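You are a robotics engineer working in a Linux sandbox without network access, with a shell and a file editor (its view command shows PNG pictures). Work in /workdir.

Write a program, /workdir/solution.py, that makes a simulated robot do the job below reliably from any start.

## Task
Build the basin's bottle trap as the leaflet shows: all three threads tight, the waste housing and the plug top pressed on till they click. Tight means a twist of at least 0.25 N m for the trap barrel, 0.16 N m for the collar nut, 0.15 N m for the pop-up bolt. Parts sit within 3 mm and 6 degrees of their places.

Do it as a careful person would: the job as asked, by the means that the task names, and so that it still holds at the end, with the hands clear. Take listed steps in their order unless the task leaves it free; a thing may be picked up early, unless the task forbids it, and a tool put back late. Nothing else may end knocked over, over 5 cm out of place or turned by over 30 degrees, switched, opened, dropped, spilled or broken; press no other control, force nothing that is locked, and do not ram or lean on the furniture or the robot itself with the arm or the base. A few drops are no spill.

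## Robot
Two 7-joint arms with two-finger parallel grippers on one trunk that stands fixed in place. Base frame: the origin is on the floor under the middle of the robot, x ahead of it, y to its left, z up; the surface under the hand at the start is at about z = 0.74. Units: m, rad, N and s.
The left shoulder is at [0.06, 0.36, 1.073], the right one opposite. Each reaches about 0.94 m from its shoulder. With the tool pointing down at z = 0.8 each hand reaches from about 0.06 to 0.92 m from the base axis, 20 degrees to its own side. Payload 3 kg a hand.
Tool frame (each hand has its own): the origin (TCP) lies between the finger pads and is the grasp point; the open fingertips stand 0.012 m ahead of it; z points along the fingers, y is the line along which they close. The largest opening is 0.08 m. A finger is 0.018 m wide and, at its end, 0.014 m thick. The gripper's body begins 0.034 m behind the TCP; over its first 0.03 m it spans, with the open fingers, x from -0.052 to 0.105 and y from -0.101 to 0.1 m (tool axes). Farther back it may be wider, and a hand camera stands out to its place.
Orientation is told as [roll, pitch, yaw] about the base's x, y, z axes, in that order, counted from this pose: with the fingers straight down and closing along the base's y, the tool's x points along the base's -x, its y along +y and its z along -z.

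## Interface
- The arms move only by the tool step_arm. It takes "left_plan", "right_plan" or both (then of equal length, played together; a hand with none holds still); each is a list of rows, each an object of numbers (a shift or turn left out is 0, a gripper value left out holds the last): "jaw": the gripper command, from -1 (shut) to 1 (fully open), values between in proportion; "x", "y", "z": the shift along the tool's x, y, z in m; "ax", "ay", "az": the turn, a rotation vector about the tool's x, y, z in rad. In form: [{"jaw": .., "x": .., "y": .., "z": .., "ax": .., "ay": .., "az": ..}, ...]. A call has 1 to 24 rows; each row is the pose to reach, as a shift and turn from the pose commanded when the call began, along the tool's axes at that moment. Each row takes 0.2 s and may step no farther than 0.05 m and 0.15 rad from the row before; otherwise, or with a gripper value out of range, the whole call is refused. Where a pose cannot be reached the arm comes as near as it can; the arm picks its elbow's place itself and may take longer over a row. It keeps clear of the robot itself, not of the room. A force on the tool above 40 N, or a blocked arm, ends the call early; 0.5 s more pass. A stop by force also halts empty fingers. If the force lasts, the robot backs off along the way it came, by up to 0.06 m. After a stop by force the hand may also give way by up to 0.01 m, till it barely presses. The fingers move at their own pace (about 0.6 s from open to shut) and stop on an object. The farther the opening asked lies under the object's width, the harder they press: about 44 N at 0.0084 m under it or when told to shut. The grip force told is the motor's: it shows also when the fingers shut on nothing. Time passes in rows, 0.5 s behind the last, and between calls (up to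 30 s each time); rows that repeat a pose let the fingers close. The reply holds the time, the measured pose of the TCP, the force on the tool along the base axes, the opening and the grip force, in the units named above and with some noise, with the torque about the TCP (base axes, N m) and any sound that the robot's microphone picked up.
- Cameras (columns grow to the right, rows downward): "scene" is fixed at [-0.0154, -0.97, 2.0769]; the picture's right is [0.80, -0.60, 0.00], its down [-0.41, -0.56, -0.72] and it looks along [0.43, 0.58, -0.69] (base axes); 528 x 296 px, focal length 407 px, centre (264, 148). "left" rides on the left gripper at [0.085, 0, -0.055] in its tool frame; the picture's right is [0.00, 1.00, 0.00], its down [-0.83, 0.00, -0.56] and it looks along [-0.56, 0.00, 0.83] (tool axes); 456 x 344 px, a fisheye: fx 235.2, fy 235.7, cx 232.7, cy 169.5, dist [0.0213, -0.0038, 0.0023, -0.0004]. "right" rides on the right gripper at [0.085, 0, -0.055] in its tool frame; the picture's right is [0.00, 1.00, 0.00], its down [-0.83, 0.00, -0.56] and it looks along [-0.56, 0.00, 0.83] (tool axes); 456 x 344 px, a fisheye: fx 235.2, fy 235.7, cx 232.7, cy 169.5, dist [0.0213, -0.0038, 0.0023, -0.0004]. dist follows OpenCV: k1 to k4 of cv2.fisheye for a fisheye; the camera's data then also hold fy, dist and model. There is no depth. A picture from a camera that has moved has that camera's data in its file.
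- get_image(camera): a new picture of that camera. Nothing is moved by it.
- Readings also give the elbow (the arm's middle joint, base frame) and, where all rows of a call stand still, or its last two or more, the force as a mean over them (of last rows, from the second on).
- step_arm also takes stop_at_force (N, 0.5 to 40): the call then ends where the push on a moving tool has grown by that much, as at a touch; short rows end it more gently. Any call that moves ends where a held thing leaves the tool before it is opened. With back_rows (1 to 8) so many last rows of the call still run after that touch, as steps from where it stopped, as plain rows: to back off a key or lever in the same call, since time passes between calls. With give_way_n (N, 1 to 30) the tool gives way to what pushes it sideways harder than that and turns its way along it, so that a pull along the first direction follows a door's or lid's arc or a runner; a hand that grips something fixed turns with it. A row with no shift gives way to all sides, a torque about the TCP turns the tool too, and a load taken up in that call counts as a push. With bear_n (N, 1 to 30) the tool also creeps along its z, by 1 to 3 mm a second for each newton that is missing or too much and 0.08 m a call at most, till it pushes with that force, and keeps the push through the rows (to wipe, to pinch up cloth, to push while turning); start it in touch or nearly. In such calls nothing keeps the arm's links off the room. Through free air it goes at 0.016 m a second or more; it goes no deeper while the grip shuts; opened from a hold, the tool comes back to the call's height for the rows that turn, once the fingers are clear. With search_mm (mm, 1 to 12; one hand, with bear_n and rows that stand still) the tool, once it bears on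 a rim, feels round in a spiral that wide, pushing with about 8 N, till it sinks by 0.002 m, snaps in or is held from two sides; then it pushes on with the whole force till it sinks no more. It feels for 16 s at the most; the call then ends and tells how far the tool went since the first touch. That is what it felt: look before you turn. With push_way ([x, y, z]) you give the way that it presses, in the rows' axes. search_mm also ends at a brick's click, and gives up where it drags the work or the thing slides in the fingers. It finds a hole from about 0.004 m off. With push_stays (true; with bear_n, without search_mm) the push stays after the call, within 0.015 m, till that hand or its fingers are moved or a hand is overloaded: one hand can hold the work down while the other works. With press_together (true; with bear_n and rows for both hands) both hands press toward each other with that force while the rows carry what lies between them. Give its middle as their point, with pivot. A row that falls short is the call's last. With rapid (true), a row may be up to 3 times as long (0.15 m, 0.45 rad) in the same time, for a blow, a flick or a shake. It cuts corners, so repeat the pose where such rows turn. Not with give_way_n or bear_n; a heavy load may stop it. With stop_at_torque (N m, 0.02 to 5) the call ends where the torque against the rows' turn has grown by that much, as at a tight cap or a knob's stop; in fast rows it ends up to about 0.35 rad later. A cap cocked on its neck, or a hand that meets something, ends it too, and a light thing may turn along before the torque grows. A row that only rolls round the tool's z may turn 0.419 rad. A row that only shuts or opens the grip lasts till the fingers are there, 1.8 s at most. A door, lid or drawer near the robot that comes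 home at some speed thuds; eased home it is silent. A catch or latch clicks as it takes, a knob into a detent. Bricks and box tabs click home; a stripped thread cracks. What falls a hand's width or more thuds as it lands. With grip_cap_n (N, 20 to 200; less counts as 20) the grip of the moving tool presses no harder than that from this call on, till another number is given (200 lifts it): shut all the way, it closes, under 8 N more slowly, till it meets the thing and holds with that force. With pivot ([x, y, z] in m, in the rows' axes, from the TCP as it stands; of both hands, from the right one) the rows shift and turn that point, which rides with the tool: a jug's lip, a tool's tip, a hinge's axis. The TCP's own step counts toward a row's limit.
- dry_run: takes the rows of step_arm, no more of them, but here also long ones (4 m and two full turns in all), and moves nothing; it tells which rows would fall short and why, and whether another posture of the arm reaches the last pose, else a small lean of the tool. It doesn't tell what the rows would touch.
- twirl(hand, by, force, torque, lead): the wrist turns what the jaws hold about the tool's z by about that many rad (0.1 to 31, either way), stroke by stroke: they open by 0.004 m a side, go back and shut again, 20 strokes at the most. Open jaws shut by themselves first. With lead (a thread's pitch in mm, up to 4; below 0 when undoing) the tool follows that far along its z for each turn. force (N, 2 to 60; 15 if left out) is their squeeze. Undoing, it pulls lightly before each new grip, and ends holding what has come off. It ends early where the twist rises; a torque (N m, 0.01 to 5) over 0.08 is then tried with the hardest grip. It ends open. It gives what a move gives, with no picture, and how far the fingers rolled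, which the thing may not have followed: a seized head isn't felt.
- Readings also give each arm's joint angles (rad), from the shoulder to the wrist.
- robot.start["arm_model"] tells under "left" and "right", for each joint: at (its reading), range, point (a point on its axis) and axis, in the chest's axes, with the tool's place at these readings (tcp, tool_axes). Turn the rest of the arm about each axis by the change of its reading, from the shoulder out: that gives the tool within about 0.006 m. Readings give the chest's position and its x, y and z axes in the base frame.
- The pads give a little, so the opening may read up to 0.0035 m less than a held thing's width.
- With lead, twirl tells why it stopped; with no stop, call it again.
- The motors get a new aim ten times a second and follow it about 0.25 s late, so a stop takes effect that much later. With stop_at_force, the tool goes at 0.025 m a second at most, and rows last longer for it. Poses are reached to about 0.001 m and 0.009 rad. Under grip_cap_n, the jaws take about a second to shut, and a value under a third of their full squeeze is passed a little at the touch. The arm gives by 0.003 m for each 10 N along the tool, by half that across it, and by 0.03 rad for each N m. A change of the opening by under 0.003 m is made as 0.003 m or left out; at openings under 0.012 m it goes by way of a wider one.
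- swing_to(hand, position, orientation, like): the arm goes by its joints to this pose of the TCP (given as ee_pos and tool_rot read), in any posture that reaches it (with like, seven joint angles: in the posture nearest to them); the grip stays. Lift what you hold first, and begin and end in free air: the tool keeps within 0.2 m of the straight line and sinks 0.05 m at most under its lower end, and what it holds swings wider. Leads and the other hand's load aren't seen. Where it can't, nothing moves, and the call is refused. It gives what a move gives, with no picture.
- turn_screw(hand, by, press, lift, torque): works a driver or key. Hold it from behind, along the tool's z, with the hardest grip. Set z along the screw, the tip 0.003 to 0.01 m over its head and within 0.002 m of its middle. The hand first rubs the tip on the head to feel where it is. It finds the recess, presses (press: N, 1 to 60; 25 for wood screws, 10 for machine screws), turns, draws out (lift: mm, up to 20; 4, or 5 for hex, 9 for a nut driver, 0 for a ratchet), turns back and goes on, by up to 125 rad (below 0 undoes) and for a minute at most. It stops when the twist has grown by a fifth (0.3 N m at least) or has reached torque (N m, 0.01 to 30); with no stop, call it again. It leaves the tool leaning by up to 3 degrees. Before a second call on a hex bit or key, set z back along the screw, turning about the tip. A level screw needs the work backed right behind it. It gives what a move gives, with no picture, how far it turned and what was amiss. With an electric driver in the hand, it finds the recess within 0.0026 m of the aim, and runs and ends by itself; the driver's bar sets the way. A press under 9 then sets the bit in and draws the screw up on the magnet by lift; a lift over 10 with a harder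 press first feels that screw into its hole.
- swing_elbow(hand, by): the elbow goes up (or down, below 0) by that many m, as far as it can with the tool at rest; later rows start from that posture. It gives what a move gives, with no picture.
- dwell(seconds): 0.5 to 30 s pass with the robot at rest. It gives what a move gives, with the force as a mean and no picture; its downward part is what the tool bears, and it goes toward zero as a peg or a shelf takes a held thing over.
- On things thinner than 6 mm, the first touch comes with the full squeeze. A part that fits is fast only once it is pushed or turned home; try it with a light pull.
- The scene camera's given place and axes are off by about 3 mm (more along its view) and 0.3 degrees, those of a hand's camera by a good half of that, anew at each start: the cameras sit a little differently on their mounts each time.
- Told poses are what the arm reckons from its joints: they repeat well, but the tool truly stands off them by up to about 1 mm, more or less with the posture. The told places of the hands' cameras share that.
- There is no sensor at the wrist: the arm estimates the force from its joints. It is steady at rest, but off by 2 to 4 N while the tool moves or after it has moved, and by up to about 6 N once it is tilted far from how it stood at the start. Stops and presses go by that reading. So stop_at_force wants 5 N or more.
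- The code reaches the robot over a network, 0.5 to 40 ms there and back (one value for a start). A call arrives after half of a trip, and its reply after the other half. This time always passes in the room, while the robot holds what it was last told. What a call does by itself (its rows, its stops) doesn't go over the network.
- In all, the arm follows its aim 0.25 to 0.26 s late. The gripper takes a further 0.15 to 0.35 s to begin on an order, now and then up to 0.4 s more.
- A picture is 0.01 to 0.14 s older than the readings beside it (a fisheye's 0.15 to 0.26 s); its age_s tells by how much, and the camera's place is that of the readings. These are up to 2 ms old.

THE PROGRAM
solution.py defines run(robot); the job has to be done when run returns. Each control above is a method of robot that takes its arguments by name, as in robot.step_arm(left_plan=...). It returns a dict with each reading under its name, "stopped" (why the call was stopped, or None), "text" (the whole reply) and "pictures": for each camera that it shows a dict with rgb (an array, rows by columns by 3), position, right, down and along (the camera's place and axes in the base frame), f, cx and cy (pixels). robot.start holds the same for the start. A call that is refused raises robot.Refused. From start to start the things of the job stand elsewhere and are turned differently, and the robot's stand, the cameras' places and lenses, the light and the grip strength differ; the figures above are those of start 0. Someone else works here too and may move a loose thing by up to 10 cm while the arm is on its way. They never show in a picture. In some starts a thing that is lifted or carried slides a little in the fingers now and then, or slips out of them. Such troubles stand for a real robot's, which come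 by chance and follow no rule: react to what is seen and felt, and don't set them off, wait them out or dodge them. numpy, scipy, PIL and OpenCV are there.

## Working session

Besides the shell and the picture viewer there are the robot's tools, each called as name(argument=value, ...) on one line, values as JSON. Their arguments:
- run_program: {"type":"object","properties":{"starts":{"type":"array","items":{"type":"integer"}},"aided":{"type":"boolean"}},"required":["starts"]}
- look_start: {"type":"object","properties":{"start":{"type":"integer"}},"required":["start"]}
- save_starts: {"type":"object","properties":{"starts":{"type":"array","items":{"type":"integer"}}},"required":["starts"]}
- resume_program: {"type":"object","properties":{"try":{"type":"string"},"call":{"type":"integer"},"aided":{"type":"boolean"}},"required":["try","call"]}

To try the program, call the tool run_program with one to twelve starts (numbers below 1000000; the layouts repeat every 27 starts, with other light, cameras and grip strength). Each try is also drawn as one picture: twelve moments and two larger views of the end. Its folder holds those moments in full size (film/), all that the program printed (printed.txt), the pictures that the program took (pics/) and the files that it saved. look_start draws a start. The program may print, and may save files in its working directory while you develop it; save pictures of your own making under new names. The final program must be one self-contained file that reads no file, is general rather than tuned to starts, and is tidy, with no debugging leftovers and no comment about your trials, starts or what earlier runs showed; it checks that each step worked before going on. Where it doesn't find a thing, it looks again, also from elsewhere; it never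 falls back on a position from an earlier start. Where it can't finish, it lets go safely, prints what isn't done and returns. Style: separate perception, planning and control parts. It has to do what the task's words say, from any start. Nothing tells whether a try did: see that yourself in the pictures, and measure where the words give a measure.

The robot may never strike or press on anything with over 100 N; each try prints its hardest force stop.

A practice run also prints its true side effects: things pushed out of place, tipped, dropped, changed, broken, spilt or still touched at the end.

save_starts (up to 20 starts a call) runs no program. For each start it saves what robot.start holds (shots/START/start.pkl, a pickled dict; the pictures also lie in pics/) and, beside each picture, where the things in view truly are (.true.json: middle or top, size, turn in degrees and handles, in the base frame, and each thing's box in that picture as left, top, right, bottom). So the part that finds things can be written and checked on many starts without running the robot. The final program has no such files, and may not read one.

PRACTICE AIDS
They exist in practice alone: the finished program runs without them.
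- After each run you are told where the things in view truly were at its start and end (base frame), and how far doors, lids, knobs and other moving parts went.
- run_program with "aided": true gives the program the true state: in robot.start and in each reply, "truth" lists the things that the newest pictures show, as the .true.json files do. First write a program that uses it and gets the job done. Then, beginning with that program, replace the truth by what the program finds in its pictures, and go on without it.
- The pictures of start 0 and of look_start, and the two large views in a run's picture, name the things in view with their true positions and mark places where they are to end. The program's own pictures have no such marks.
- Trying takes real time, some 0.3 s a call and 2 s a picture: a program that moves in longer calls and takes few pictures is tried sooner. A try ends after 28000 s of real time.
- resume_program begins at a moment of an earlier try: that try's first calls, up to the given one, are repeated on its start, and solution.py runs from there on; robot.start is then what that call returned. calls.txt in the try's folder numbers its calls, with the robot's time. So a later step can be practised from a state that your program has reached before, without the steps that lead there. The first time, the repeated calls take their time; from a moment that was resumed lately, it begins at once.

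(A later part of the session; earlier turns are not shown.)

View /workdir/tmp/a.png

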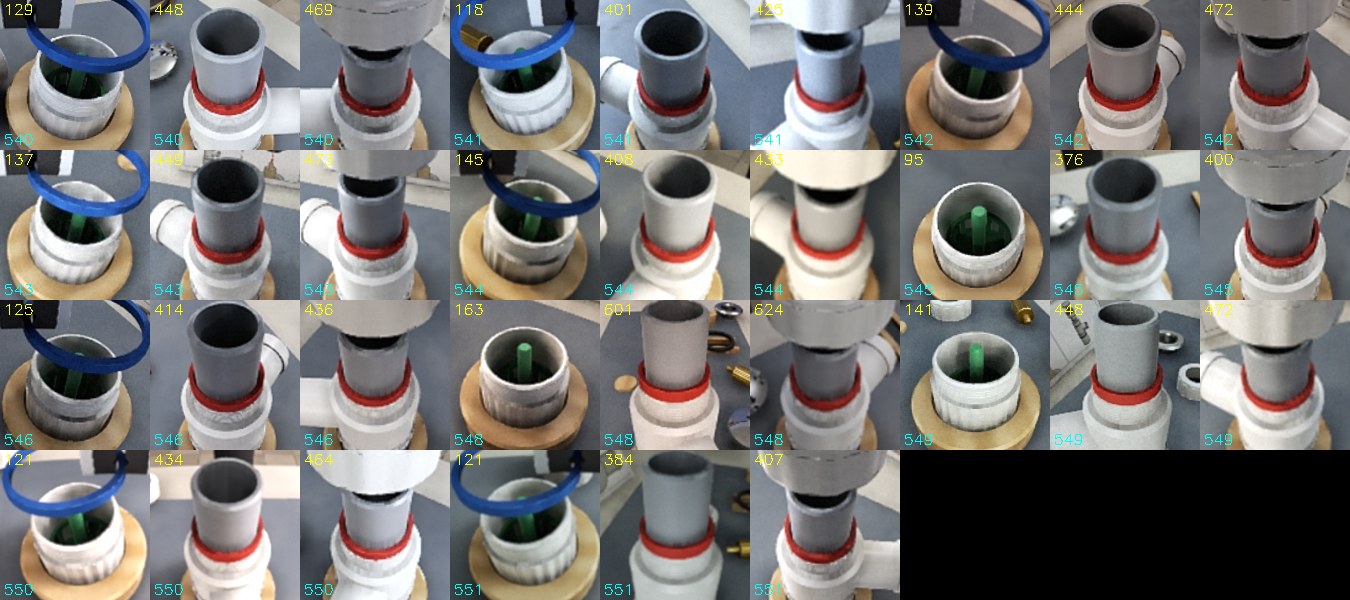

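```bash
cd /workdir && sed -n '180,345p' runs/077_start547/calls.txt | cut -c1-230
```

```text
180 284.0 s dry_run
181 286.9 s step_arm
182 287.2 s get_image
183 295.8 s step_arm
184 295.8 s dry_run
185 301.1 s step_arm
186 302.5 s step_arm
187 302.8 s get_image
188 303.0 s dry_run
189 303.7 s step_arm
190 304.4 s step_arm
191 307.7 s step_arm
192 309.2 s step_arm
193 310.4 s step_arm
194 313.5 s step_arm
195 314.6 s step_arm
196 315.5 s step_arm
197 318.6 s step_arm
198 319.3 s step_arm
199 320.9 s step_arm
200 322.0 s step_arm
201 325.1 s step_arm
202 326.2 s step_arm
203 327.3 s step_arm
204 330.6 s step_arm
205 331.4 s step_arm
206 332.7 s step_arm
207 333.8 s step_arm
208 336.9 s step_arm
209 338.0 s step_arm
210 339.1 s step_arm
211 342.2 s step_arm
212 343.0 s step_arm
213 344.3 s step_arm
214 345.4 s step_arm
215 348.6 s step_arm
216 349.7 s step_arm
217 350.8 s step_arm
218 353.9 s step_arm
219 354.7 s step_arm
220 355.4 s step_arm
221 356.7 s step_arm
222 357.8 s step_arm
223 360.9 s step_arm
224 362.8 s step_arm
225 364.7 s step_arm
226 366.6 s step_arm
227 366.9 s get_image
228 368.1 s step_arm
229 368.2 s dry_run
230 371.5 s step_arm
231 371.8 s get_image
232 371.9 s dry_run
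233 375.4 s step_arm
234 375.7 s get_image
235 389.6 s dry_run
236 393.1 s step_arm
237 396.8 s swing_to
238 397.9 s step_arm
239 398.0 s dry_run
240 403.4 s step_arm
241 405.1 s step_arm
242 406.8 s step_arm
243 406.9 s dry_run
244 410.4 s step_arm
245 410.7 s get_image
246 410.9 s dry_run
247 411.6 s step_arm
248 412.3 s step_arm
249 415.6 s step_arm
250 417.2 s step_arm
251 419.2 s step_arm
252 419.9 s step_arm
253 422.2 s step_arm
254 423.4 s step_arm
255 425.3 s step_arm
256 425.5 s dry_run
257 430.8 s step_arm
258 432.6 s step_arm
259 433.7 s step_arm
260 433.7 s dry_run
261 434.8 s step_arm
262 435.1 s get_image
263 435.2 s dry_run
264 438.8 s step_arm
265 439.1 s get_image
266 444.3 s dry_run
267 449.6 s step_arm
268 452.0 s step_arm
269 452.3 s get_image
270 452.4 s dry_run
271 455.1 s step_arm
272 455.4 s get_image
273 465.3 s dry_run
274 466.9 s step_arm
275 467.1 s get_image
276 467.2 s dry_run
277 470.8 s step_arm
278 471.1 s get_image
279 471.1 s dry_run
280 474.7 s step_arm
281 475.0 s get_image
282 484.2 s step_arm
283 484.3 s dry_run
284 489.6 s step_arm
285 492.1 s step_arm
286 492.4 s get_image
287 492.6 s dry_run
288 493.3 s step_arm
289 496.8 s step_arm
290 498.1 s step_arm
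291 498.9 s step_arm
292 500.6 s step_arm
293 501.8 s step_arm
294 501.8 s dry_run
295 503.2 s step_arm
296 503.5 s get_image
297 503.6 s dry_run
298 508.9 s step_arm
299 512.4 s step_arm
300 512.7 s get_image
301 517.3 s dry_run
302 520.8 s step_arm
303 521.1 s get_image
304 521.2 s dry_run
305 524.7 s step_arm
306 525.0 s get_image
307 534.4 s dry_run
308 535.3 s step_arm
309 535.6 s get_image
310 535.7 s dry_run
311 539.2 s step_arm
312 539.5 s get_image
313 539.6 s dry_run
314 544.9 s step_arm
315 548.5 s step_arm
316 548.8 s get_image
317 558.0 s step_arm
318 558.1 s dry_run
319 563.4 s step_arm
320 566.7 s step_arm
321 567.0 s get_image
322 567.2 s dry_run
323 567.9 s step_arm
324 570.8 s step_arm
325 572.1 s step_arm
326 572.8 s step_arm
327 574.5 s step_arm
328 575.8 s step_arm
329 575.8 s dry_run
330 576.9 s step_arm
331 577.2 s get_image
332 577.3 s dry_run
333 580.8 s step_arm
334 581.1 s get_image
335 586.7 s dry_run
336 590.2 s step_arm
337 590.5 s get_image
338 590.6 s dry_run
339 594.2 s step_arm
340 594.5 s get_image
341 604.1 s dry_run
342 605.7 s step_arm
343 606.0 s get_image
344 606.1 s dry_run
345 611.4 s step_arm
```

```bash
cd /workdir && cat src/60_job.py
```

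```text
# ======================================================================
# The job
# ======================================================================

# Where each hand stands to look over the table, and the region in which the board is sought.
LOOKOUTS = {"right": ((0.704, -0.06), (0.754, -0.22), (0.704, -0.38)),
            "left": ((0.704, 0.42), (0.754, 0.26), (0.704, 0.10))}
LOOKOUT_Z, LOOKOUT_PITCH = 0.941, 0.316
BOARD_REGION = (np.array([0.6, -0.25]), np.array([0.93, 0.25]))
LIKELY = 0.46


class Scout:
    """Takes the hand cameras to where they see the things, and keeps the world up to date.

    close_views names the loose parts that need no further look, with the views in which they were seen from close by.
    """

    def __init__(self, hands):
        self.hands, self.rig, self.planner, self.world = hands, hands.rig, hands.planner, hands.world
        self.close_views, self.misses = {}, []

    def look_over_table(self, shift=0 * Z):
        views = []
        for hand, places in LOOKOUTS.items():
            for x, y in places:
                tool = Pose([x, y, LOOKOUT_Z], pointing(np.pi, LOOKOUT_PITCH)).shifted(shift)
                for rise in (0.0, 0.05, 0.1):
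                    if np.isfinite(self.planner.costs(self.world, hand, [[tool.shifted(rise * Z)]], 0.08)[0]):
                        self.hands.travel(hand, tool.shifted(rise * Z), 0.08)
                        views.append(self.rig.look(hand))
                        break
        return views

    def look_from_all_sides(self):
        """Views of the board's middle with each hand turned four ways."""
        views = []
        for hand, side in zip(HANDS, (1, -1)):
            for yaw in (1.5, 0.2, -1.1, -2.4):
                place = self.world.board(np.array([0, 0.17 * side, 0.137]))
                self.hands.travel(hand, Pose([min(place[0] - 0.03, 0.72), *place[1:]], pointing(np.pi + side * yaw)))
                views.append(self.rig.look(hand))
        return views

    def table_bounds(self):
        return self.world.board.t[:2] - BOARD_HALF - 0.1, self.world.board.t[:2] + BOARD_HALF + 0.1

    def survey(self):
        """Finds the board, corrects the cameras' mounts and finds all the parts."""
        world = self.world
        for shift in (0 * Z, 0.04 * Z - 0.06 * X):
            views = self.look_over_table(shift)
            board = find_board(views, *BOARD_REGION)
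            if board:
                break
        else:
            raise Setback("the board with the holder is not to be seen")
        world.set_board(board)
        score, base = settle("base", Pose(board.t), best_views(views, board.t, 4), world.others())
        if score > DOUBTFUL:
            world.things["base"] = upright(base).at_height(BOARD_Z)
        for name, place in zip(("seal", "gasket"), RAILS):
            self.seek(name, views, board.t[:2] + place - 0.03, board.t[:2] + place + 0.03)
        calibrate(views + self.look_from_all_sides(), world)
        for name in set(RINGS) & set(world.things):
            world.lay(name, world.things[name])
        for name in RESTS:
            if name not in world.things:
                self.seek(name, views, *self.table_bounds())
        self.close_views = {name: [] for name in world.loose() if world.stands_plainly(name)}

    def seek(self, name, views, low, high, last=None, least=DOUBTFUL):
        """Searches the views for a part, but not where close looks have twice missed it. Returns whether it's found."""
        def refuted(pose):
            return sum(each == name and pose.gap(missed)[0] < 0.02 for each, missed in self.misses) > 1

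        score, pose = search(name, views, self.world, low, high, refuted=refuted)
        if score > least:
            self.world.lay(name, as_before(name, last or self.world.board, pose))
            self.close_views.pop(name, None)
        return score > least

    def look_at(self, point, distance, count=2, views=(), worth=lambda tool: 0.0, **angles):
        """Views of a point from so many different sides, the given views among them. A hand with a load holds still."""
        busy = [hand for hand in HANDS if self.hands.loads[hand]]
        beside = (self.rig.pose(busy[0]), self.rig.width(busy[0])) if busy else None
        options = self.planner.viewpoints(self.world, point, distance, beside, **angles)
        options, views = [option for option in options if option[1] not in busy], list(views)

        def effort(option):
            cost, hand, tool = option
            sight = unit(point - (tool @ CAMERA).t)
            sameness = sum(max(0.8 - between(sight, unit(point - view.camera.t)), 0) for view in views)
            way, angle = self.rig.pose(hand).gap(tool)
            return cost + way + 0.15 * angle + 0.6 * (not self.hands.at_work[hand]) + 6 * sameness - worth(tool)

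        for _ in range(count + 3):
            if not options or len(views) >= count:
                break
            _, hand, tool = min(options, key=effort)
            options = [option for option in options if option[1] != hand or option[2].gap(tool)[1] > 0.3]
            try:
                self.hands.travel(hand, tool, 0.08, alone=not busy)
                views.append(self.rig.look(hand))
            except Setback as setback:
                print(f"No view from there: {setback}")
        return views

    def look_at_load(self, view):
        """A hand's view of its load, and one by the other hand if that has a way there."""
        (name, grasp, _), helper = self.hands.loads[view.hand], other(view.hand)
        self.world.things[name] = view.tool @ grasp.tool.inverse()
        try:
            views = self.look_at(self.world.middle(name), 0.19, 2, [view], pitches=(-18, -34, -50, 90))
            if self.hands.at_work[helper]:
                self.hands.park(helper)
            return views
        finally:
            del self.world.things[name]

    def check_load(self, view):
        """Takes over how a hand holds its load. Returns how well the view bears that out."""
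        name, grasp, _ = self.hands.loads[view.hand]
        score, held = fit_held(name, grasp.tool.inverse(), [view])
        if name in RINGS and score < SURE:
            tipped = fit_slid(name, grasp.tool.inverse(), [view])
            if tipped[0] > 1.3 * score:
                score, held = tipped
        if score > 0.25:
            self.hands.hold_as(view.hand, held)
        return score

    def check_slide(self, view):
        """Like check_load; but where the load seems to have slid, the other hand's camera has to bear that out.

        If that camera has no way there, the one view has to be plain; it never is for the bolt, which the pads hide.
        """
        name, grasp, _ = self.hands.loads[view.hand]
        held, near = grasp.tool.inverse(), self.check_load(view)
        score, slid = fit_slid(name, held, [view])
        if score > 1.2 * near and (np.array(held.gap(slid)) > (0.002, 0.06)).any():
            views = self.look_at_load(view)
            score, slid = fit_slid(name, held, views)
            gain, least = (1.15, 0.25) if len(views) > 1 else (1.8, np.inf if name == "bolt" else 0.4)
            if score > max(gain * fit_held(name, held, views)[0], least):
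                self.hands.hold_as(view.hand, slid)

    def sees_taker_risen(self, hand, lift):
        """Whether the part of the trap that takes a hand's load has come up with the load by this lift."""
        world, views = self.world, self.look_at_load(self.rig.look(hand))
        load = (self.hands.loads[hand].name, self.hands.load_pose(hand))
        name = STEPS[load[0]].taker
        low, high = (settle(name, each.things[name], views, [*each.others(name), load], AT_HEIGHT, known=True)[0]
                     for each in (world, world.with_trap(lambda pose: pose.shifted(lift * Z))))
        return high > max(low, 0.3)

    def find(self, name, last):
        """Finds a part that is not where it was thought to be: first round its last pose, then all over the table."""
        if last:
            place = last(SHAPES[name].middle)[:2]
            views = self.look_at(np.r_[place, BOARD_Z + 0.03], 0.25, pitches=(0, 18, 34))
            if self.seek(name, views, place - 0.13, place + 0.13, last, LIKELY):
                return
        for shift in (0 * Z, 0.04 * Z - 0.06 * X):
            if self.seek(name, self.look_over_table(shift), *self.table_bounds(), last):
                return
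        raise Setback(f"the {name} is not to be seen")

    def inspect(self, name):
        """Looks closely at a part that does not plainly stand on the board, or that was lost."""
        world, pose, middle = self.world, self.world.things[name], self.world.middle(name)
        if name in self.close_views:
            return
        views = self.look_at(middle, 0.16) or self.look_at(middle, 0.24)
        score, pose = refit(name, pose, views, world) if views else (0.0, pose)
        if score < SURE and views:
            found = search(name, views, world, middle[:2] - 0.025, middle[:2] + 0.025)
            score, pose = max((score, pose), found, key=itemgetter(0))
        if score < DOUBTFUL:
            self.misses.append((name, world.things[name]))
            raise Setback(f"the {name} is not where it was")
        if name in ("barrel", *HOLDS_UPSIDE_DOWN):
            pose = either_way(name, pose, views, world)[1]
        world.lay(name, as_before(name, world.things[name], pose))
        if name == "bolt":
            self.find_bolt_thread()
        self.close_views[name] = views

    def find_bolt_thread(self):
        """Tells the bolt's two ends apart by the ripple of its thread."""
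        world, ripples = self.world, np.zeros((0, 2))
        for distance in (0.075, 0.085, 0.1):
            pose, middle = world.things["bolt"], world.middle("bolt")
            views = self.look_at(middle, distance, 1, pitches=(0, -10, 10), bearings=(0.0, 0.2, 0.4),
                                 worth=lambda tool: -8 * abs(unit((tool @ CAMERA).t - middle) @ pose.axis))
            for view in views:
                score, near = settle("bolt", pose, [view], world.others("bolt"), known=True)
                if score < 0.25:
                    raise Setback("the bolt is not where it was")
                ends = (near, end_for_end("bolt", squared("bolt", near)))
                ripples = np.r_[ripples, [[thread_ripple(end, view) for end in ends]]]
            foot, head = np.nan_to_num(ripples, nan=0.0).max(axis=0, initial=0.0)
            if max(foot, head) > 2.5 * min(foot, head) > 0:
                break
        if head > foot:
            world.things["bolt"] = squared("bolt", end_for_end("bolt", world.things["bolt"]))

    def confirm(self, name, views):
        """Checks that a loose part still rests as it was seen, and takes over its finer pose."""
        before, middle = self.world.things[name], self.world.middle(name)
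        if self.world.is_at_trap(before):
            score, pose = settle(name, before, views, self.world.others(name), AT_HEIGHT, known=True)
        else:
            score, pose = refit(name, before, views, self.world)
            if DOUBTFUL < score < SURE and self.close_views.get(name):
                joint = refit(name, before, self.close_views[name] + views, self.world)
                score, pose = max((score, pose), joint, key=itemgetter(0))
        if score < DOUBTFUL:
            raise Setback(f"the {name} is not where it was")
        self.world.things[name] = pose
        if np.linalg.norm(self.world.middle(name) - middle) > 0.008 or before.gap(pose)[1] > 0.25:
            raise Setback(f"the {name} rests otherwise than was thought")

    def aim_at(self, name, views, screens=()):
        """Takes over the place of a part on the trap, whose height is known. Returns whether the views show it."""
        world = self.world
        score, pose = settle(name, world.things[name], views, [*world.others(name), *screens], AT_HEIGHT, known=True)
        if score > DOUBTFUL:
            world.things[name] = pose
        return score > DOUBTFUL

    def track(self, name, views):
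        """Takes over the pose of a part on the trap, at whatever height. Returns whether the views show it."""
        score, pose = fit_on_trap(name, views, self.world) if views else (0.0, None)
        seen = score > SEEN_ON_TRAP.get(name, DOUBTFUL)
        if seen:
            heights = BOARD_Z + np.array([STEPS[name].seat, STEPS[name].rest])
            errors = np.abs(heights - pose.t[2])
            self.world.things[name] = pose.at_height(heights[errors.argmin()]) if errors.min() < 0.0015 else pose
        return seen

    def track_outlet(self, views):
        """Takes over where the barrel's outlet points."""
        score, pose = fit_on_trap("barrel", views, self.world)
        if score > DOUBTFUL:
            self.world.things["barrel"] = Pose(self.world.things["barrel"].t, upright(pose).R)

    def relocate(self, name, last=None):
        """Finds a part that last had this pose; if that is at the trap or not known, it may sit there."""
        world = self.world
        if not last or world.is_at_trap(last):
            world.things[name] = world.place_for(name, STEPS[name].rest)
            if self.track(name, self.look_at_trap(name, 3)):
                return
        world.things.pop(name, None)
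        self.find(name, last)

    def look_at_trap(self, name, count=2, views=()):
        top = self.world.place_for(name, STEPS[name].rest + SHAPES[name].height).t
        return self.look_at(top, 0.16 if name == "barrel" else 0.13, count, views)

    def sees_on_trap(self, name, views=()):
        """Whether a part sits on the trap, as seen from two sides and in doubt from four."""
        for count in (2, 4):
            views = self.look_at_trap(name, count, views)
            if self.track(name, views) and self.world.is_put_on(name):
                return True
        return False


class Job:
    """The leaflet's steps, each with its checks and its ways out of trouble."""

    def __init__(self, robot):
        self.rig, self.planner, self.world = Rig(robot), Planner(robot.start), World()
        self.hands = Hands(self.rig, self.planner, self.world)
        self.scout = Scout(self.hands)
        self.handled, self.done, self.fastened, self.doubted = None, [], set(), set()

    def build(self):
        self.attempt(self.scout.survey, "finding the parts")
        for name in STEPS:
            if name == "sieve":
                self.clear_ahead()
            self.attempt(partial(self.build_up_to, name), f"fitting the {name}")

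    def build_up_to(self, last):
        """Does the steps up to this part's that are not done, or that have come undone."""
        while last not in self.done:
            name = list(STEPS)[len(self.done)]
            self.install(name)
            self.done.append(name)

    def attempt(self, action, what, tries=12):
        """Does something till it works, setting things right after each setback."""
< truncated lines 298-447 >
...et_down(carry.hand, carry.targets)
        if from_trap:
            self.check_last_step()
            if len(self.done) < steps:
                raise Setback(f"the step before has come undone with the {name}")

    def turn_over(self, name):
        """Passes a part that rests upside down from hand to hand and puts it down upright."""
        giver = self.pick_up(name).hand
        handover = self.planner.handover(self.world, giver, name, self.hands.loads[giver].grasp)
        if handover is None:
            raise Setback(f"the hands cannot pass the {name} between them")
        self.hands.pass_over(giver, *handover)
        self.set_down(other(giver))
        self.handled = name

    def fetch(self, name, hand, grasp):
        """Hovers over a part, checks where it is, takes it and checks that the hand has it."""
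        rig, hands, views = self.rig, self.hands, []
        self.handled, tool = name, self.world.things[name] @ grasp.tool
        hovers = [tool.backed(HOVER + 0.05), tool.backed(HOVER).shifted(0.05 * Z)]
        costs = self.planner.costs(self.world, hand, [[hover] for hover in hovers], grasp.opening)
        with hands.trying(hand, tool):
            for hover in ([hovers[costs.argmin()]] if np.isfinite(costs.min()) else []) + [tool.backed(HOVER)]:
                hands.travel(hand, hover, grasp.opening, [name])
                views.append(rig.look(hand))
                self.scout.confirm(name, views)
        hands.take(hand, name, grasp)
        rested = hands.loads[hand].rested
        score = self.scout.check_load(rig.look(hand))
        if self.world.is_at_trap(rested):
            if score < 0.22:
                self.put_back(hand, rested @ grasp.tool, f"the hand has taken something other than the {name}")
            self.raise_load(hand, rested @ grasp.tool)

    def put_back(self, hand, low, why):
        """Lowers a load to where the hand had this pose, lets go of it and ends the step."""
        self.rig.feel(hand, low)
        name, grasp, _ = self.hands.loads[hand]
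        self.world.things[name] = self.hands.load_pose(hand)
        self.hands.let_go(hand, release_opening(grasp))
        raise Setback(why)

    def best_target(self, hand, targets):
        name, grasp, _ = self.hands.loads[hand]
        costs = self.planner.put_costs(self.world, hand, name, grasp, targets, 0.003) if targets else np.array([np.inf])
        if not np.isfinite(costs.min()):
            raise Setback(f"the {name} cannot be put there as it is held")
        return targets[np.argmin(costs + [0.15 * self.rig.pose(hand).gap(t @ grasp.tool)[1] for t in targets])]

    def raise_load(self, hand, low):
        """Lifts a load clear of the trap if it is there; one that brings a part up from its low pose goes back."""
        rig, part = self.rig, self.hands.load_pose(hand)
        if self.world.is_at_trap(part):
            rig.move(hand, rig.pose(hand).shifted(max(self.world.trap_top() + OVER_TRAP - part.t[2], 0) * Z), 0.01)
            lift = rig.pose(hand).t[2] - low.t[2]
            if lift > 0.015 and self.scout.sees_taker_risen(hand, lift):
                self.put_back(hand, low, f"the {self.hands.loads[hand].name} is stuck on the trap")

    def set_down(self, hand, planned=()):
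        """Puts a hand's load on a free spot of the board."""
        rig, hands, world = self.rig, self.hands, self.world
        name, grasp, rested = hands.loads[hand]
        target = self.best_target(hand, self.planner.spots_for(world, hand, name, grasp, rested, planned))
        hands.travel(hand, (target @ grasp.tool).shifted(0.03 * Z))
        rig.feel(hand, (target @ grasp.tool).shifted(-0.006 * Z), 0.003)
        world.lay(name, dropped(name, hands.load_pose(hand), world))
        hands.let_go(hand, release_opening(grasp))
        self.scout.close_views[name] = views = [rig.look(hand)]
        score, pose = refit(name, world.things[name], views, world)
        if score < DOUBTFUL:
            raise Setback(f"the {name} did not stay where it was put")
        world.lay(name, pose)
        self.handled = None

    def put_on(self, hand, name, targets):
        """Holds a part over the trap, looks at both from two sides, lowers it and lets go."""
        rig, hands, world, step = self.rig, self.hands, self.world, STEPS[name]
        target = self.best_target(hand, targets)
        over = target.at_height(world.trap_top() + OVER_TRAP)
        grasp = hands.loads[hand].grasp
        sides = [pose @ grasp.tool for pose in spun(over, (0.8, -0.8, 0.45, -0.45))]
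        costs = self.planner.costs(world, hand, [[side] for side in sides], grasp.width)
        costs += [0.2 * rig.pose(hand).gap(side)[1] + (k > 1) for k, side in enumerate(sides)]
        views = []
        for hover in ([sides[costs.argmin()]] if costs.min() < 3 else []) + [over @ grasp.tool]:
            hands.travel(hand, hover, near=world.built)
            views.append(rig.look(hand))
        self.scout.check_slide(views[-1])
        grasp = hands.loads[hand].grasp
        seen = self.scout.aim_at(step.taker, views, [(name, view.tool @ grasp.tool.inverse()) for view in views])
        if not seen and self.done[-1:] == [step.taker] and step.taker not in self.fastened | self.doubted:
            self.doubted.add(step.taker)
            raise Setback(f"the {step.taker} is not to be seen under the {name}")
        height = stop_height(name, grasp.tool.inverse())
        target = Pose(world.place_for(name, height).t, target.R)
        longer = self.gauge_bolt(hand, target) if name == "bolt" else 0.0
        tool = (target @ grasp.tool).shifted(longer * Z)
        if not (name == "washer" and hands.hook_over(hand, tool, target)):
            hands.lower(hand, tool, max(step.entry - height, 0.002), step.slack)
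        world.things[name] = target
        hands.let_go(hand, release_opening(grasp), rise=0.003)
        self.check_on_trap(name, [rig.look(hand)])

    def gauge_bolt(self, hand, target):
        """Sets the held bolt's tip on the flange's rim. Returns how much lower than was thought it hangs."""
        rig, grasp = self.rig, self.hands.loads[hand].grasp
        over, rim = rig.pose(hand), BOARD_Z + STEPS["flange"].seat + SHAPES["flange"].height
        tool = target.at_height(rim) @ grasp.tool
        longer = self.hands.sink(hand, tool.shifted(0.0225 * tool.R[:, 1] * (1, 1, 0)), 0.008, 0.007)
        rig.move(hand, rig.pose(hand).at_height(over.t[2]), 0.01)
        rig.move(hand, tool.at_height(over.t[2]), 0.01)
        return longer if abs(longer) < 0.006 else 0.0

    def check_on_trap(self, name, views=()):
        if not self.scout.sees_on_trap(name, views):
            raise Setback(f"the {name} does not sit right on the trap")
        self.handled = None

    # Pressing

    def press_on(self, name, force, tried):
        """Presses on a part with the fingertips, across the ways that were tried."""
        rig, hands, world = self.rig, self.hands, self.world
        options = self.planner.press_poses(world, name, tried)
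        if not options:
            raise Setback(f"no hand can press on the {name}")
        _, hand, tool = min(options, key=lambda o: o[0] + rig.pose(o[1]).gap(o[2]) @ np.array([2.0, 0.2]))
        self.handled, before = name, world.things[name].t
        hands.travel(hand, tool.shifted(HOVER * Z), PRESS_OPENINGS[name], world.built)
        self.scout.aim_at(name, [rig.look(hand)])
        tried.append(tool.shifted(world.things[name].t - before))
        if hands.press(hand, tried[-1], force, name in CLICKS):
            self.fastened.add(name)
        self.check_on_trap(name, [rig.look(hand)])

    def seat_ring(self, name):
        """Presses a ring down that has stuck on its way. What it then lacks, the next part's rim has to push it."""
        tried = []
        while len(tried) < 6 and (self.world.proud(name) > 0.0018 or self.world.things[name].tilt > 0.07):
            self.press_on(name, 14 + 2 * len(tried), tried)

    def click_home(self, name):
        tried = []
        while name not in self.fastened:
            if len(tried) == 2:
                raise Setback(f"the {name} does not click")
            self.press_on(name, 34 + 3 * len(tried), tried)

    # Screwing

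    def hover_for(self, name, sweep, alone=True):
        """Brings a hand over a part on the trap, ready to turn it. Returns as much of the sweep as it reaches."""
        self.handled, hands = name, self.hands
        hover = hands.stroke_start(name, sweep).shifted(HOVER * Z)
        hands.travel(sweep.hand, hover, HOLDS[name][0] + 0.012, self.world.built, alone)
        self.scout.aim_at(name, [self.rig.look(sweep.hand)])
        tool, axis = hands.stroke_start(name, sweep), self.world.stood_up(name).t
        with hands.trying(sweep.hand, tool):
            for angle in np.arange(sweep.angle, 0.3, -0.4):
                if self.rig.reaches(sweep.hand, [tool.turned(-a * Z, axis) for a in np.linspace(0, angle + 0.15, 16)]):
                    return sweep._replace(angle=angle)
            raise Setback(f"the {sweep.hand} hand cannot turn the {name}")

    def reach_round(self, name):
        """Brings the hand that suits best down round a part on the trap. Returns its sweep."""
        sweeps = [sweep for sweep in (self.planner.sweep(self.world, hand, name) for hand in HANDS) if sweep]
        if not sweeps:
            raise Setback(f"no hand can turn the {name}")
        sweep = self.hover_for(name, min(sweeps, key=lambda s: s.cost + 0.5 * (not self.hands.at_work[s.hand])))
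        self.hands.come_round(name, sweep)
        return sweep

    def turn_part(self, name, angle):
        """Turns a threaded part clockwise, then looks how high it stands and where the outlet points."""
        rig, world, sweep = self.rig, self.world, self.reach_round(name)
        self.hands.wind(name, sweep, angle)
        self.hands.rise_from(name, sweep.hand)
        top = world.things["barrel"].t + 0.09 * Z
        views = self.scout.look_at(top, 0.18, 3, [rig.look(sweep.hand)], pitches=(0, 18))
        if name != "barrel":
            self.scout.track_outlet(views)
        self.check_on_trap(name, views)
        if world.proud(name) < STEPS[name].rest - STEPS[name].seat - 0.003:
            self.fastened.add(name)

    def run_down(self, name):
        """Turns a part down its thread till it stands on its seat."""
        for _ in range(3):
            if self.world.proud(name) < 0.0017:
                return
            self.turn_part(name, 2 * np.pi * (self.world.proud(name) / THREADS[name].pitch + 0.3))
        raise Setback(f"the {name} does not go down its thread")

    def tighten(self, name):
        """Turns the outlet to where it suits, holds the trap with one hand and twists the part with the other."""
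        world, planner, thread = self.world, self.planner, THREADS[name]
        for _ in range(5):
            angle = self.with_room(lambda world: planner.outlet_turn(world, name), world.board.t)
            if angle == 0:
                break
            self.turn_part(name, angle)
        counter = self.with_room(lambda world: planner.counter(world, name), world.board.t)
        side = upright(world.things[thread.counter]) @ counter.grasp.tool
        self.hands.travel(counter.hand, side.backed(SIDE_HOVER).shifted(counter.lift * Z), counter.grasp.opening,
                          world.built)
        sweep = self.hover_for(name, counter.sweep, alone=False)
        self.hands.come_round(name, sweep)
        try:
            self.lift_trap(name, sweep.hand, counter.lift)
            self.hold_trap(name, counter)
            twist = self.hands.twist(name, sweep)
        finally:
            self.release_trap(name, sweep.hand, counter)
        if twist < TWIST_MARGIN * thread.twist:
            raise Setback(f"the {name} took a twist of only {twist:.2f} N m")
        print(f"The {name} is tight with a twist of {twist:.2f} N m")
        self.fastened.add(name)
        self.check_fastened(name, [self.rig.look(sweep.hand)])

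    def straighten(self, name):
        """Sets the trap upright by its topmost part if it has stuck leaning in the holder."""
        rig, world, foot = self.rig, self.world, self.world.board.t
        world.change_trap(lambda pose: upright(pose).shifted((foot - pose.t) * (1, 1, 0)))
        lean = fit_lean(self.scout.look_at_trap(name, 3), world)
        if np.linalg.norm(lean) < 0.03:
            return
        standing = dict(world.things)
        world.change_trap(lambda pose: pose.turned(lean, foot))
        try:
            hand = self.reach_round(name).hand
            rig.grip(hand, HOLDS[name][0])
            rig.feel(hand, rig.pose(hand).shifted(standing[name].t - world.stood_up(name).t), 0.003, 2 * TOUCH)
            rig.push(hand, 0.006)
            rig.push(hand, -0.006)
            self.hands.rise_from(name, hand)
        finally:
            world.things.update(standing)

    def lift_trap(self, name, hand, lift):
        """Lifts the trap out of the holder by this part, where the other hand has to hold the base."""
        if lift:
            self.rig.grip(hand, HOLDS[name][0])
            self.world.change_trap(lambda pose: pose.shifted(lift * Z))
            self.rig.move(hand, self.rig.pose(hand).shifted(lift * Z), 0.012)

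    def hold_trap(self, name, counter):
        """Grips the trap from the side."""
        world, held = self.world, THREADS[name].counter
        self.scout.aim_at(held, [self.rig.look(counter.hand)])
        tool = upright(world.things[held]) @ counter.grasp.tool
        self.hands.close_in(counter.hand, tool, counter.grasp)

    def release_trap(self, name, hand, counter):
        """Takes the side hand away, sets the trap back into the holder if it was lifted, and lets go of it."""
        rig, hands, world = self.rig, self.hands, self.world
        if rig.pose(counter.hand).axis[2] > -0.5:
            hands.let_go(counter.hand, counter.grasp.opening, SIDE_HOVER)
        lift = world.things["base"].t[2] - BOARD_Z
        if lift > 0.02:
            world.change_trap(lambda pose: pose.shifted(-lift * Z))
            if rig.holds(hand, HOLDS[name][0]):
                rig.grip(hand, HOLDS[name][0])
                hands.lower(hand, rig.pose(hand).shifted(-lift * Z), STEPS["base"].entry, STEPS["base"].slack)
        hands.rise_from(name, hand)

    def finish(self):
        """Frees the hands, takes them off the board and tells what is left undone."""
        for _ in range(3):
            try:
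                self.free_hands()
                self.hands.park_both()
                break
            except Setback as setback:
                print(f"While clearing the hands: {setback}")
        left = [name for name in STEPS if name not in self.done]
        print(f"Not done: {', '.join(left)}" if left else "The trap is built")


def run(robot):
    job = Job(robot)
    try:
        job.build()
    except Exception as trouble:
        print(f"Stopping: {trouble}")
    job.finish()
```

```bash
cd /workdir && sed -n '292,452p' src/60_job.py
```

```text
            name = list(STEPS)[len(self.done)]
            self.install(name)
            self.done.append(name)

    def attempt(self, action, what, tries=12):
        """Does something till it works, setting things right after each setback."""
        self.planner.shunned.clear()
        for k in range(tries):
            try:
                if k:
                    self.recover()
                return action()
            except Setback as setback:
                print(f"While {what}: {setback}")
        raise Setback(f"gave up {what}")

    def free_hands(self):
        """Sets down what the hands carry and draws them back from what they touch."""
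        rig, hands = self.rig, self.hands
        for hand in sorted(HANDS, key=lambda hand: (hands.loads[hand] is not None, -rig.pose(hand).axis[2])):
            load = hands.loads[hand]
            if load and rig.holds(hand, load.grasp.width):
                self.raise_load(hand, rig.pose(hand))
                self.set_down(hand)
            elif hands.at_work[hand]:
                width = load.grasp.opening if load else rig.width(hand)
                gripping = rig.readings[f"{hand}_finger_force"] > 8 and width > 0.002
                near = min(self.planner.hand_room(self.world, [rig.pose(hand)], width)[:2]) < 0.01
                if load or gripping or near:
                    hands.let_go(hand, min(width + 0.009 * gripping, 0.08), 0.04)

    def recover(self):
        """Frees the hands and finds the part that was being handled; after trouble at the trap, checks the trap."""
        world, name = self.world, self.handled
        carried = (self.hands.load_pose(hand) for hand in HANDS if self.hands.loads[hand])
        last = world.things.get(name) or next(carried, None)
        self.free_hands()
        if name in self.fastened:
            self.check_fastened(name)
        elif name:
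            world.built = [built for built in world.built if built != name]
            if self.handled:
                self.scout.relocate(name, last)
            if last and world.is_at_trap(last) and not world.is_at_trap(world.things[name]):
                self.check_last_step()
        self.handled = None

    def check_last_step(self):
        """Takes the last step back if its part no longer sits right."""
        name = self.done[-1] if self.done else None
        if name in self.fastened:
            self.check_fastened(name)
        elif name and not self.scout.sees_on_trap(name):
            self.world.built.remove(self.done.pop())
            self.handled = name
            self.scout.relocate(name, self.world.board)

    def check_fastened(self, name, views=()):
        """Checks a part that is fast on the trap; if it stands off its place, the whole trap may lean."""
        if not self.scout.sees_on_trap(name, views):
            self.straighten(name)
            self.check_on_trap(name)
        self.handled = None

    def clear_ahead(self):
        """Moves away the parts that the growing trap would put out of the hands' reach."""
        world = self.world
        for name in world.loose():
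            if list(STEPS).index(name) > list(STEPS).index("barrel") and world.aside(name) < 0.14:
                in_outlet_sweep = world.top(name) > BOARD_Z + 0.06 and world.aside(name) < 0.1
                if in_outlet_sweep or self.planner.will_be_blocked(world, name):
                    try:
                        self.attempt(partial(self.move_aside, name), f"moving the {name} aside", 4)
                    except Setback as setback:
                        print(f"Left for later: {setback}")
                        self.recover()

    def install(self, name):
        world = self.world
        if name not in world.built:
            if name not in world.things:
                self.scout.relocate(name)
            for stray in world.loose():
                if stray != name and world.is_at_trap(world.things[stray]):
                    self.move_aside(stray)
            if not (world.is_put_on(name) or world.is_at_trap(world.things[name]) and self.sits_after_all(name)):
                self.bring(name)
            world.built.append(name)
        if name in THREADS:
            self.run_down(name)
            self.tighten(name)
        elif name in CLICKS:
            self.click_home(name)
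        elif name in RINGS:
            self.seat_ring(name)

    def sits_after_all(self, name):
        """Looks again at a part that seemed to sit wrongly; a threaded one that leans is first set upright."""
        if self.scout.sees_on_trap(name):
            return True
        if name not in THREADS or not 0.05 < self.world.things[name].tilt < 0.3:
            return False
        self.world.built.append(name)
        self.handled = name
        self.straighten(name)
        self.world.built.remove(name)
        return self.scout.sees_on_trap(name)

    # Carrying

    def with_room(self, plan, point, spare=()):
        """The plan for the world as it is; if there is none, a loose part near the point is first moved aside."""
        world, result = self.world, plan(self.world)
        neighbours = [name for name in world.loose() if name not in spare]
        for name in sorted(neighbours, key=lambda name: np.linalg.norm(world.middle(name) - point))[:3]:
            if result is None and plan(world.changed(**{name: None})) is not None:
                self.move_aside(name, spare)
                result = plan(world)
        if result is None:
            raise Setback("no hand has room there")
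        return result

    def bring(self, name):
        """Takes a part to the trap, by way of a free spot if no grasp serves both where it is and there.

        A ring that tips between the pads is put down again and taken a little deeper.
        """
        deeper = 0.0
        for _ in range(5):
            self.handled = name
            self.scout.inspect(name)
            if is_upside_down(name, self.world.things[name]):
                self.turn_over(name)
            carry = self.planner.to_trap(self.world, name)
            if carry is None or carry.cost > 7:
                self.move_aside(name)
                continue
            self.fetch(name, carry.hand, carry.grasp._replace(tool=carry.grasp.tool.shifted(-deeper * Z)))
            if name not in RINGS or between(self.hands.loads[carry.hand].grasp.tool.R[2], carry.grasp.tool.R[2]) < 0.16:
                return self.put_on(carry.hand, name, carry.targets)
            self.set_down(carry.hand)
            deeper = min(deeper + 0.0007, 0.0014)
        raise Setback(f"no hand can take the {name} to the trap")

    def pick_up(self, name, spare=()):
        """Takes a part with a grasp that serves to put it on a free spot. Returns the plan for that."""
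        self.handled = name
        self.scout.inspect(name)
        carry = self.with_room(partial(self.planner.to_free_spot, name=name), self.world.middle(name), (name, *spare))
        self.fetch(name, carry.hand, carry.grasp)
        return carry

    def move_aside(self, name, spare=()):
        from_trap, steps = self.world.is_at_trap(self.world.things[name]), len(self.done)
        carry = self.pick_up(name, spare)
        self.set_down(carry.hand, carry.targets)
        if from_trap:
            self.check_last_step()
            if len(self.done) < steps:
                raise Setback(f"the step before has come undone with the {name}")
```

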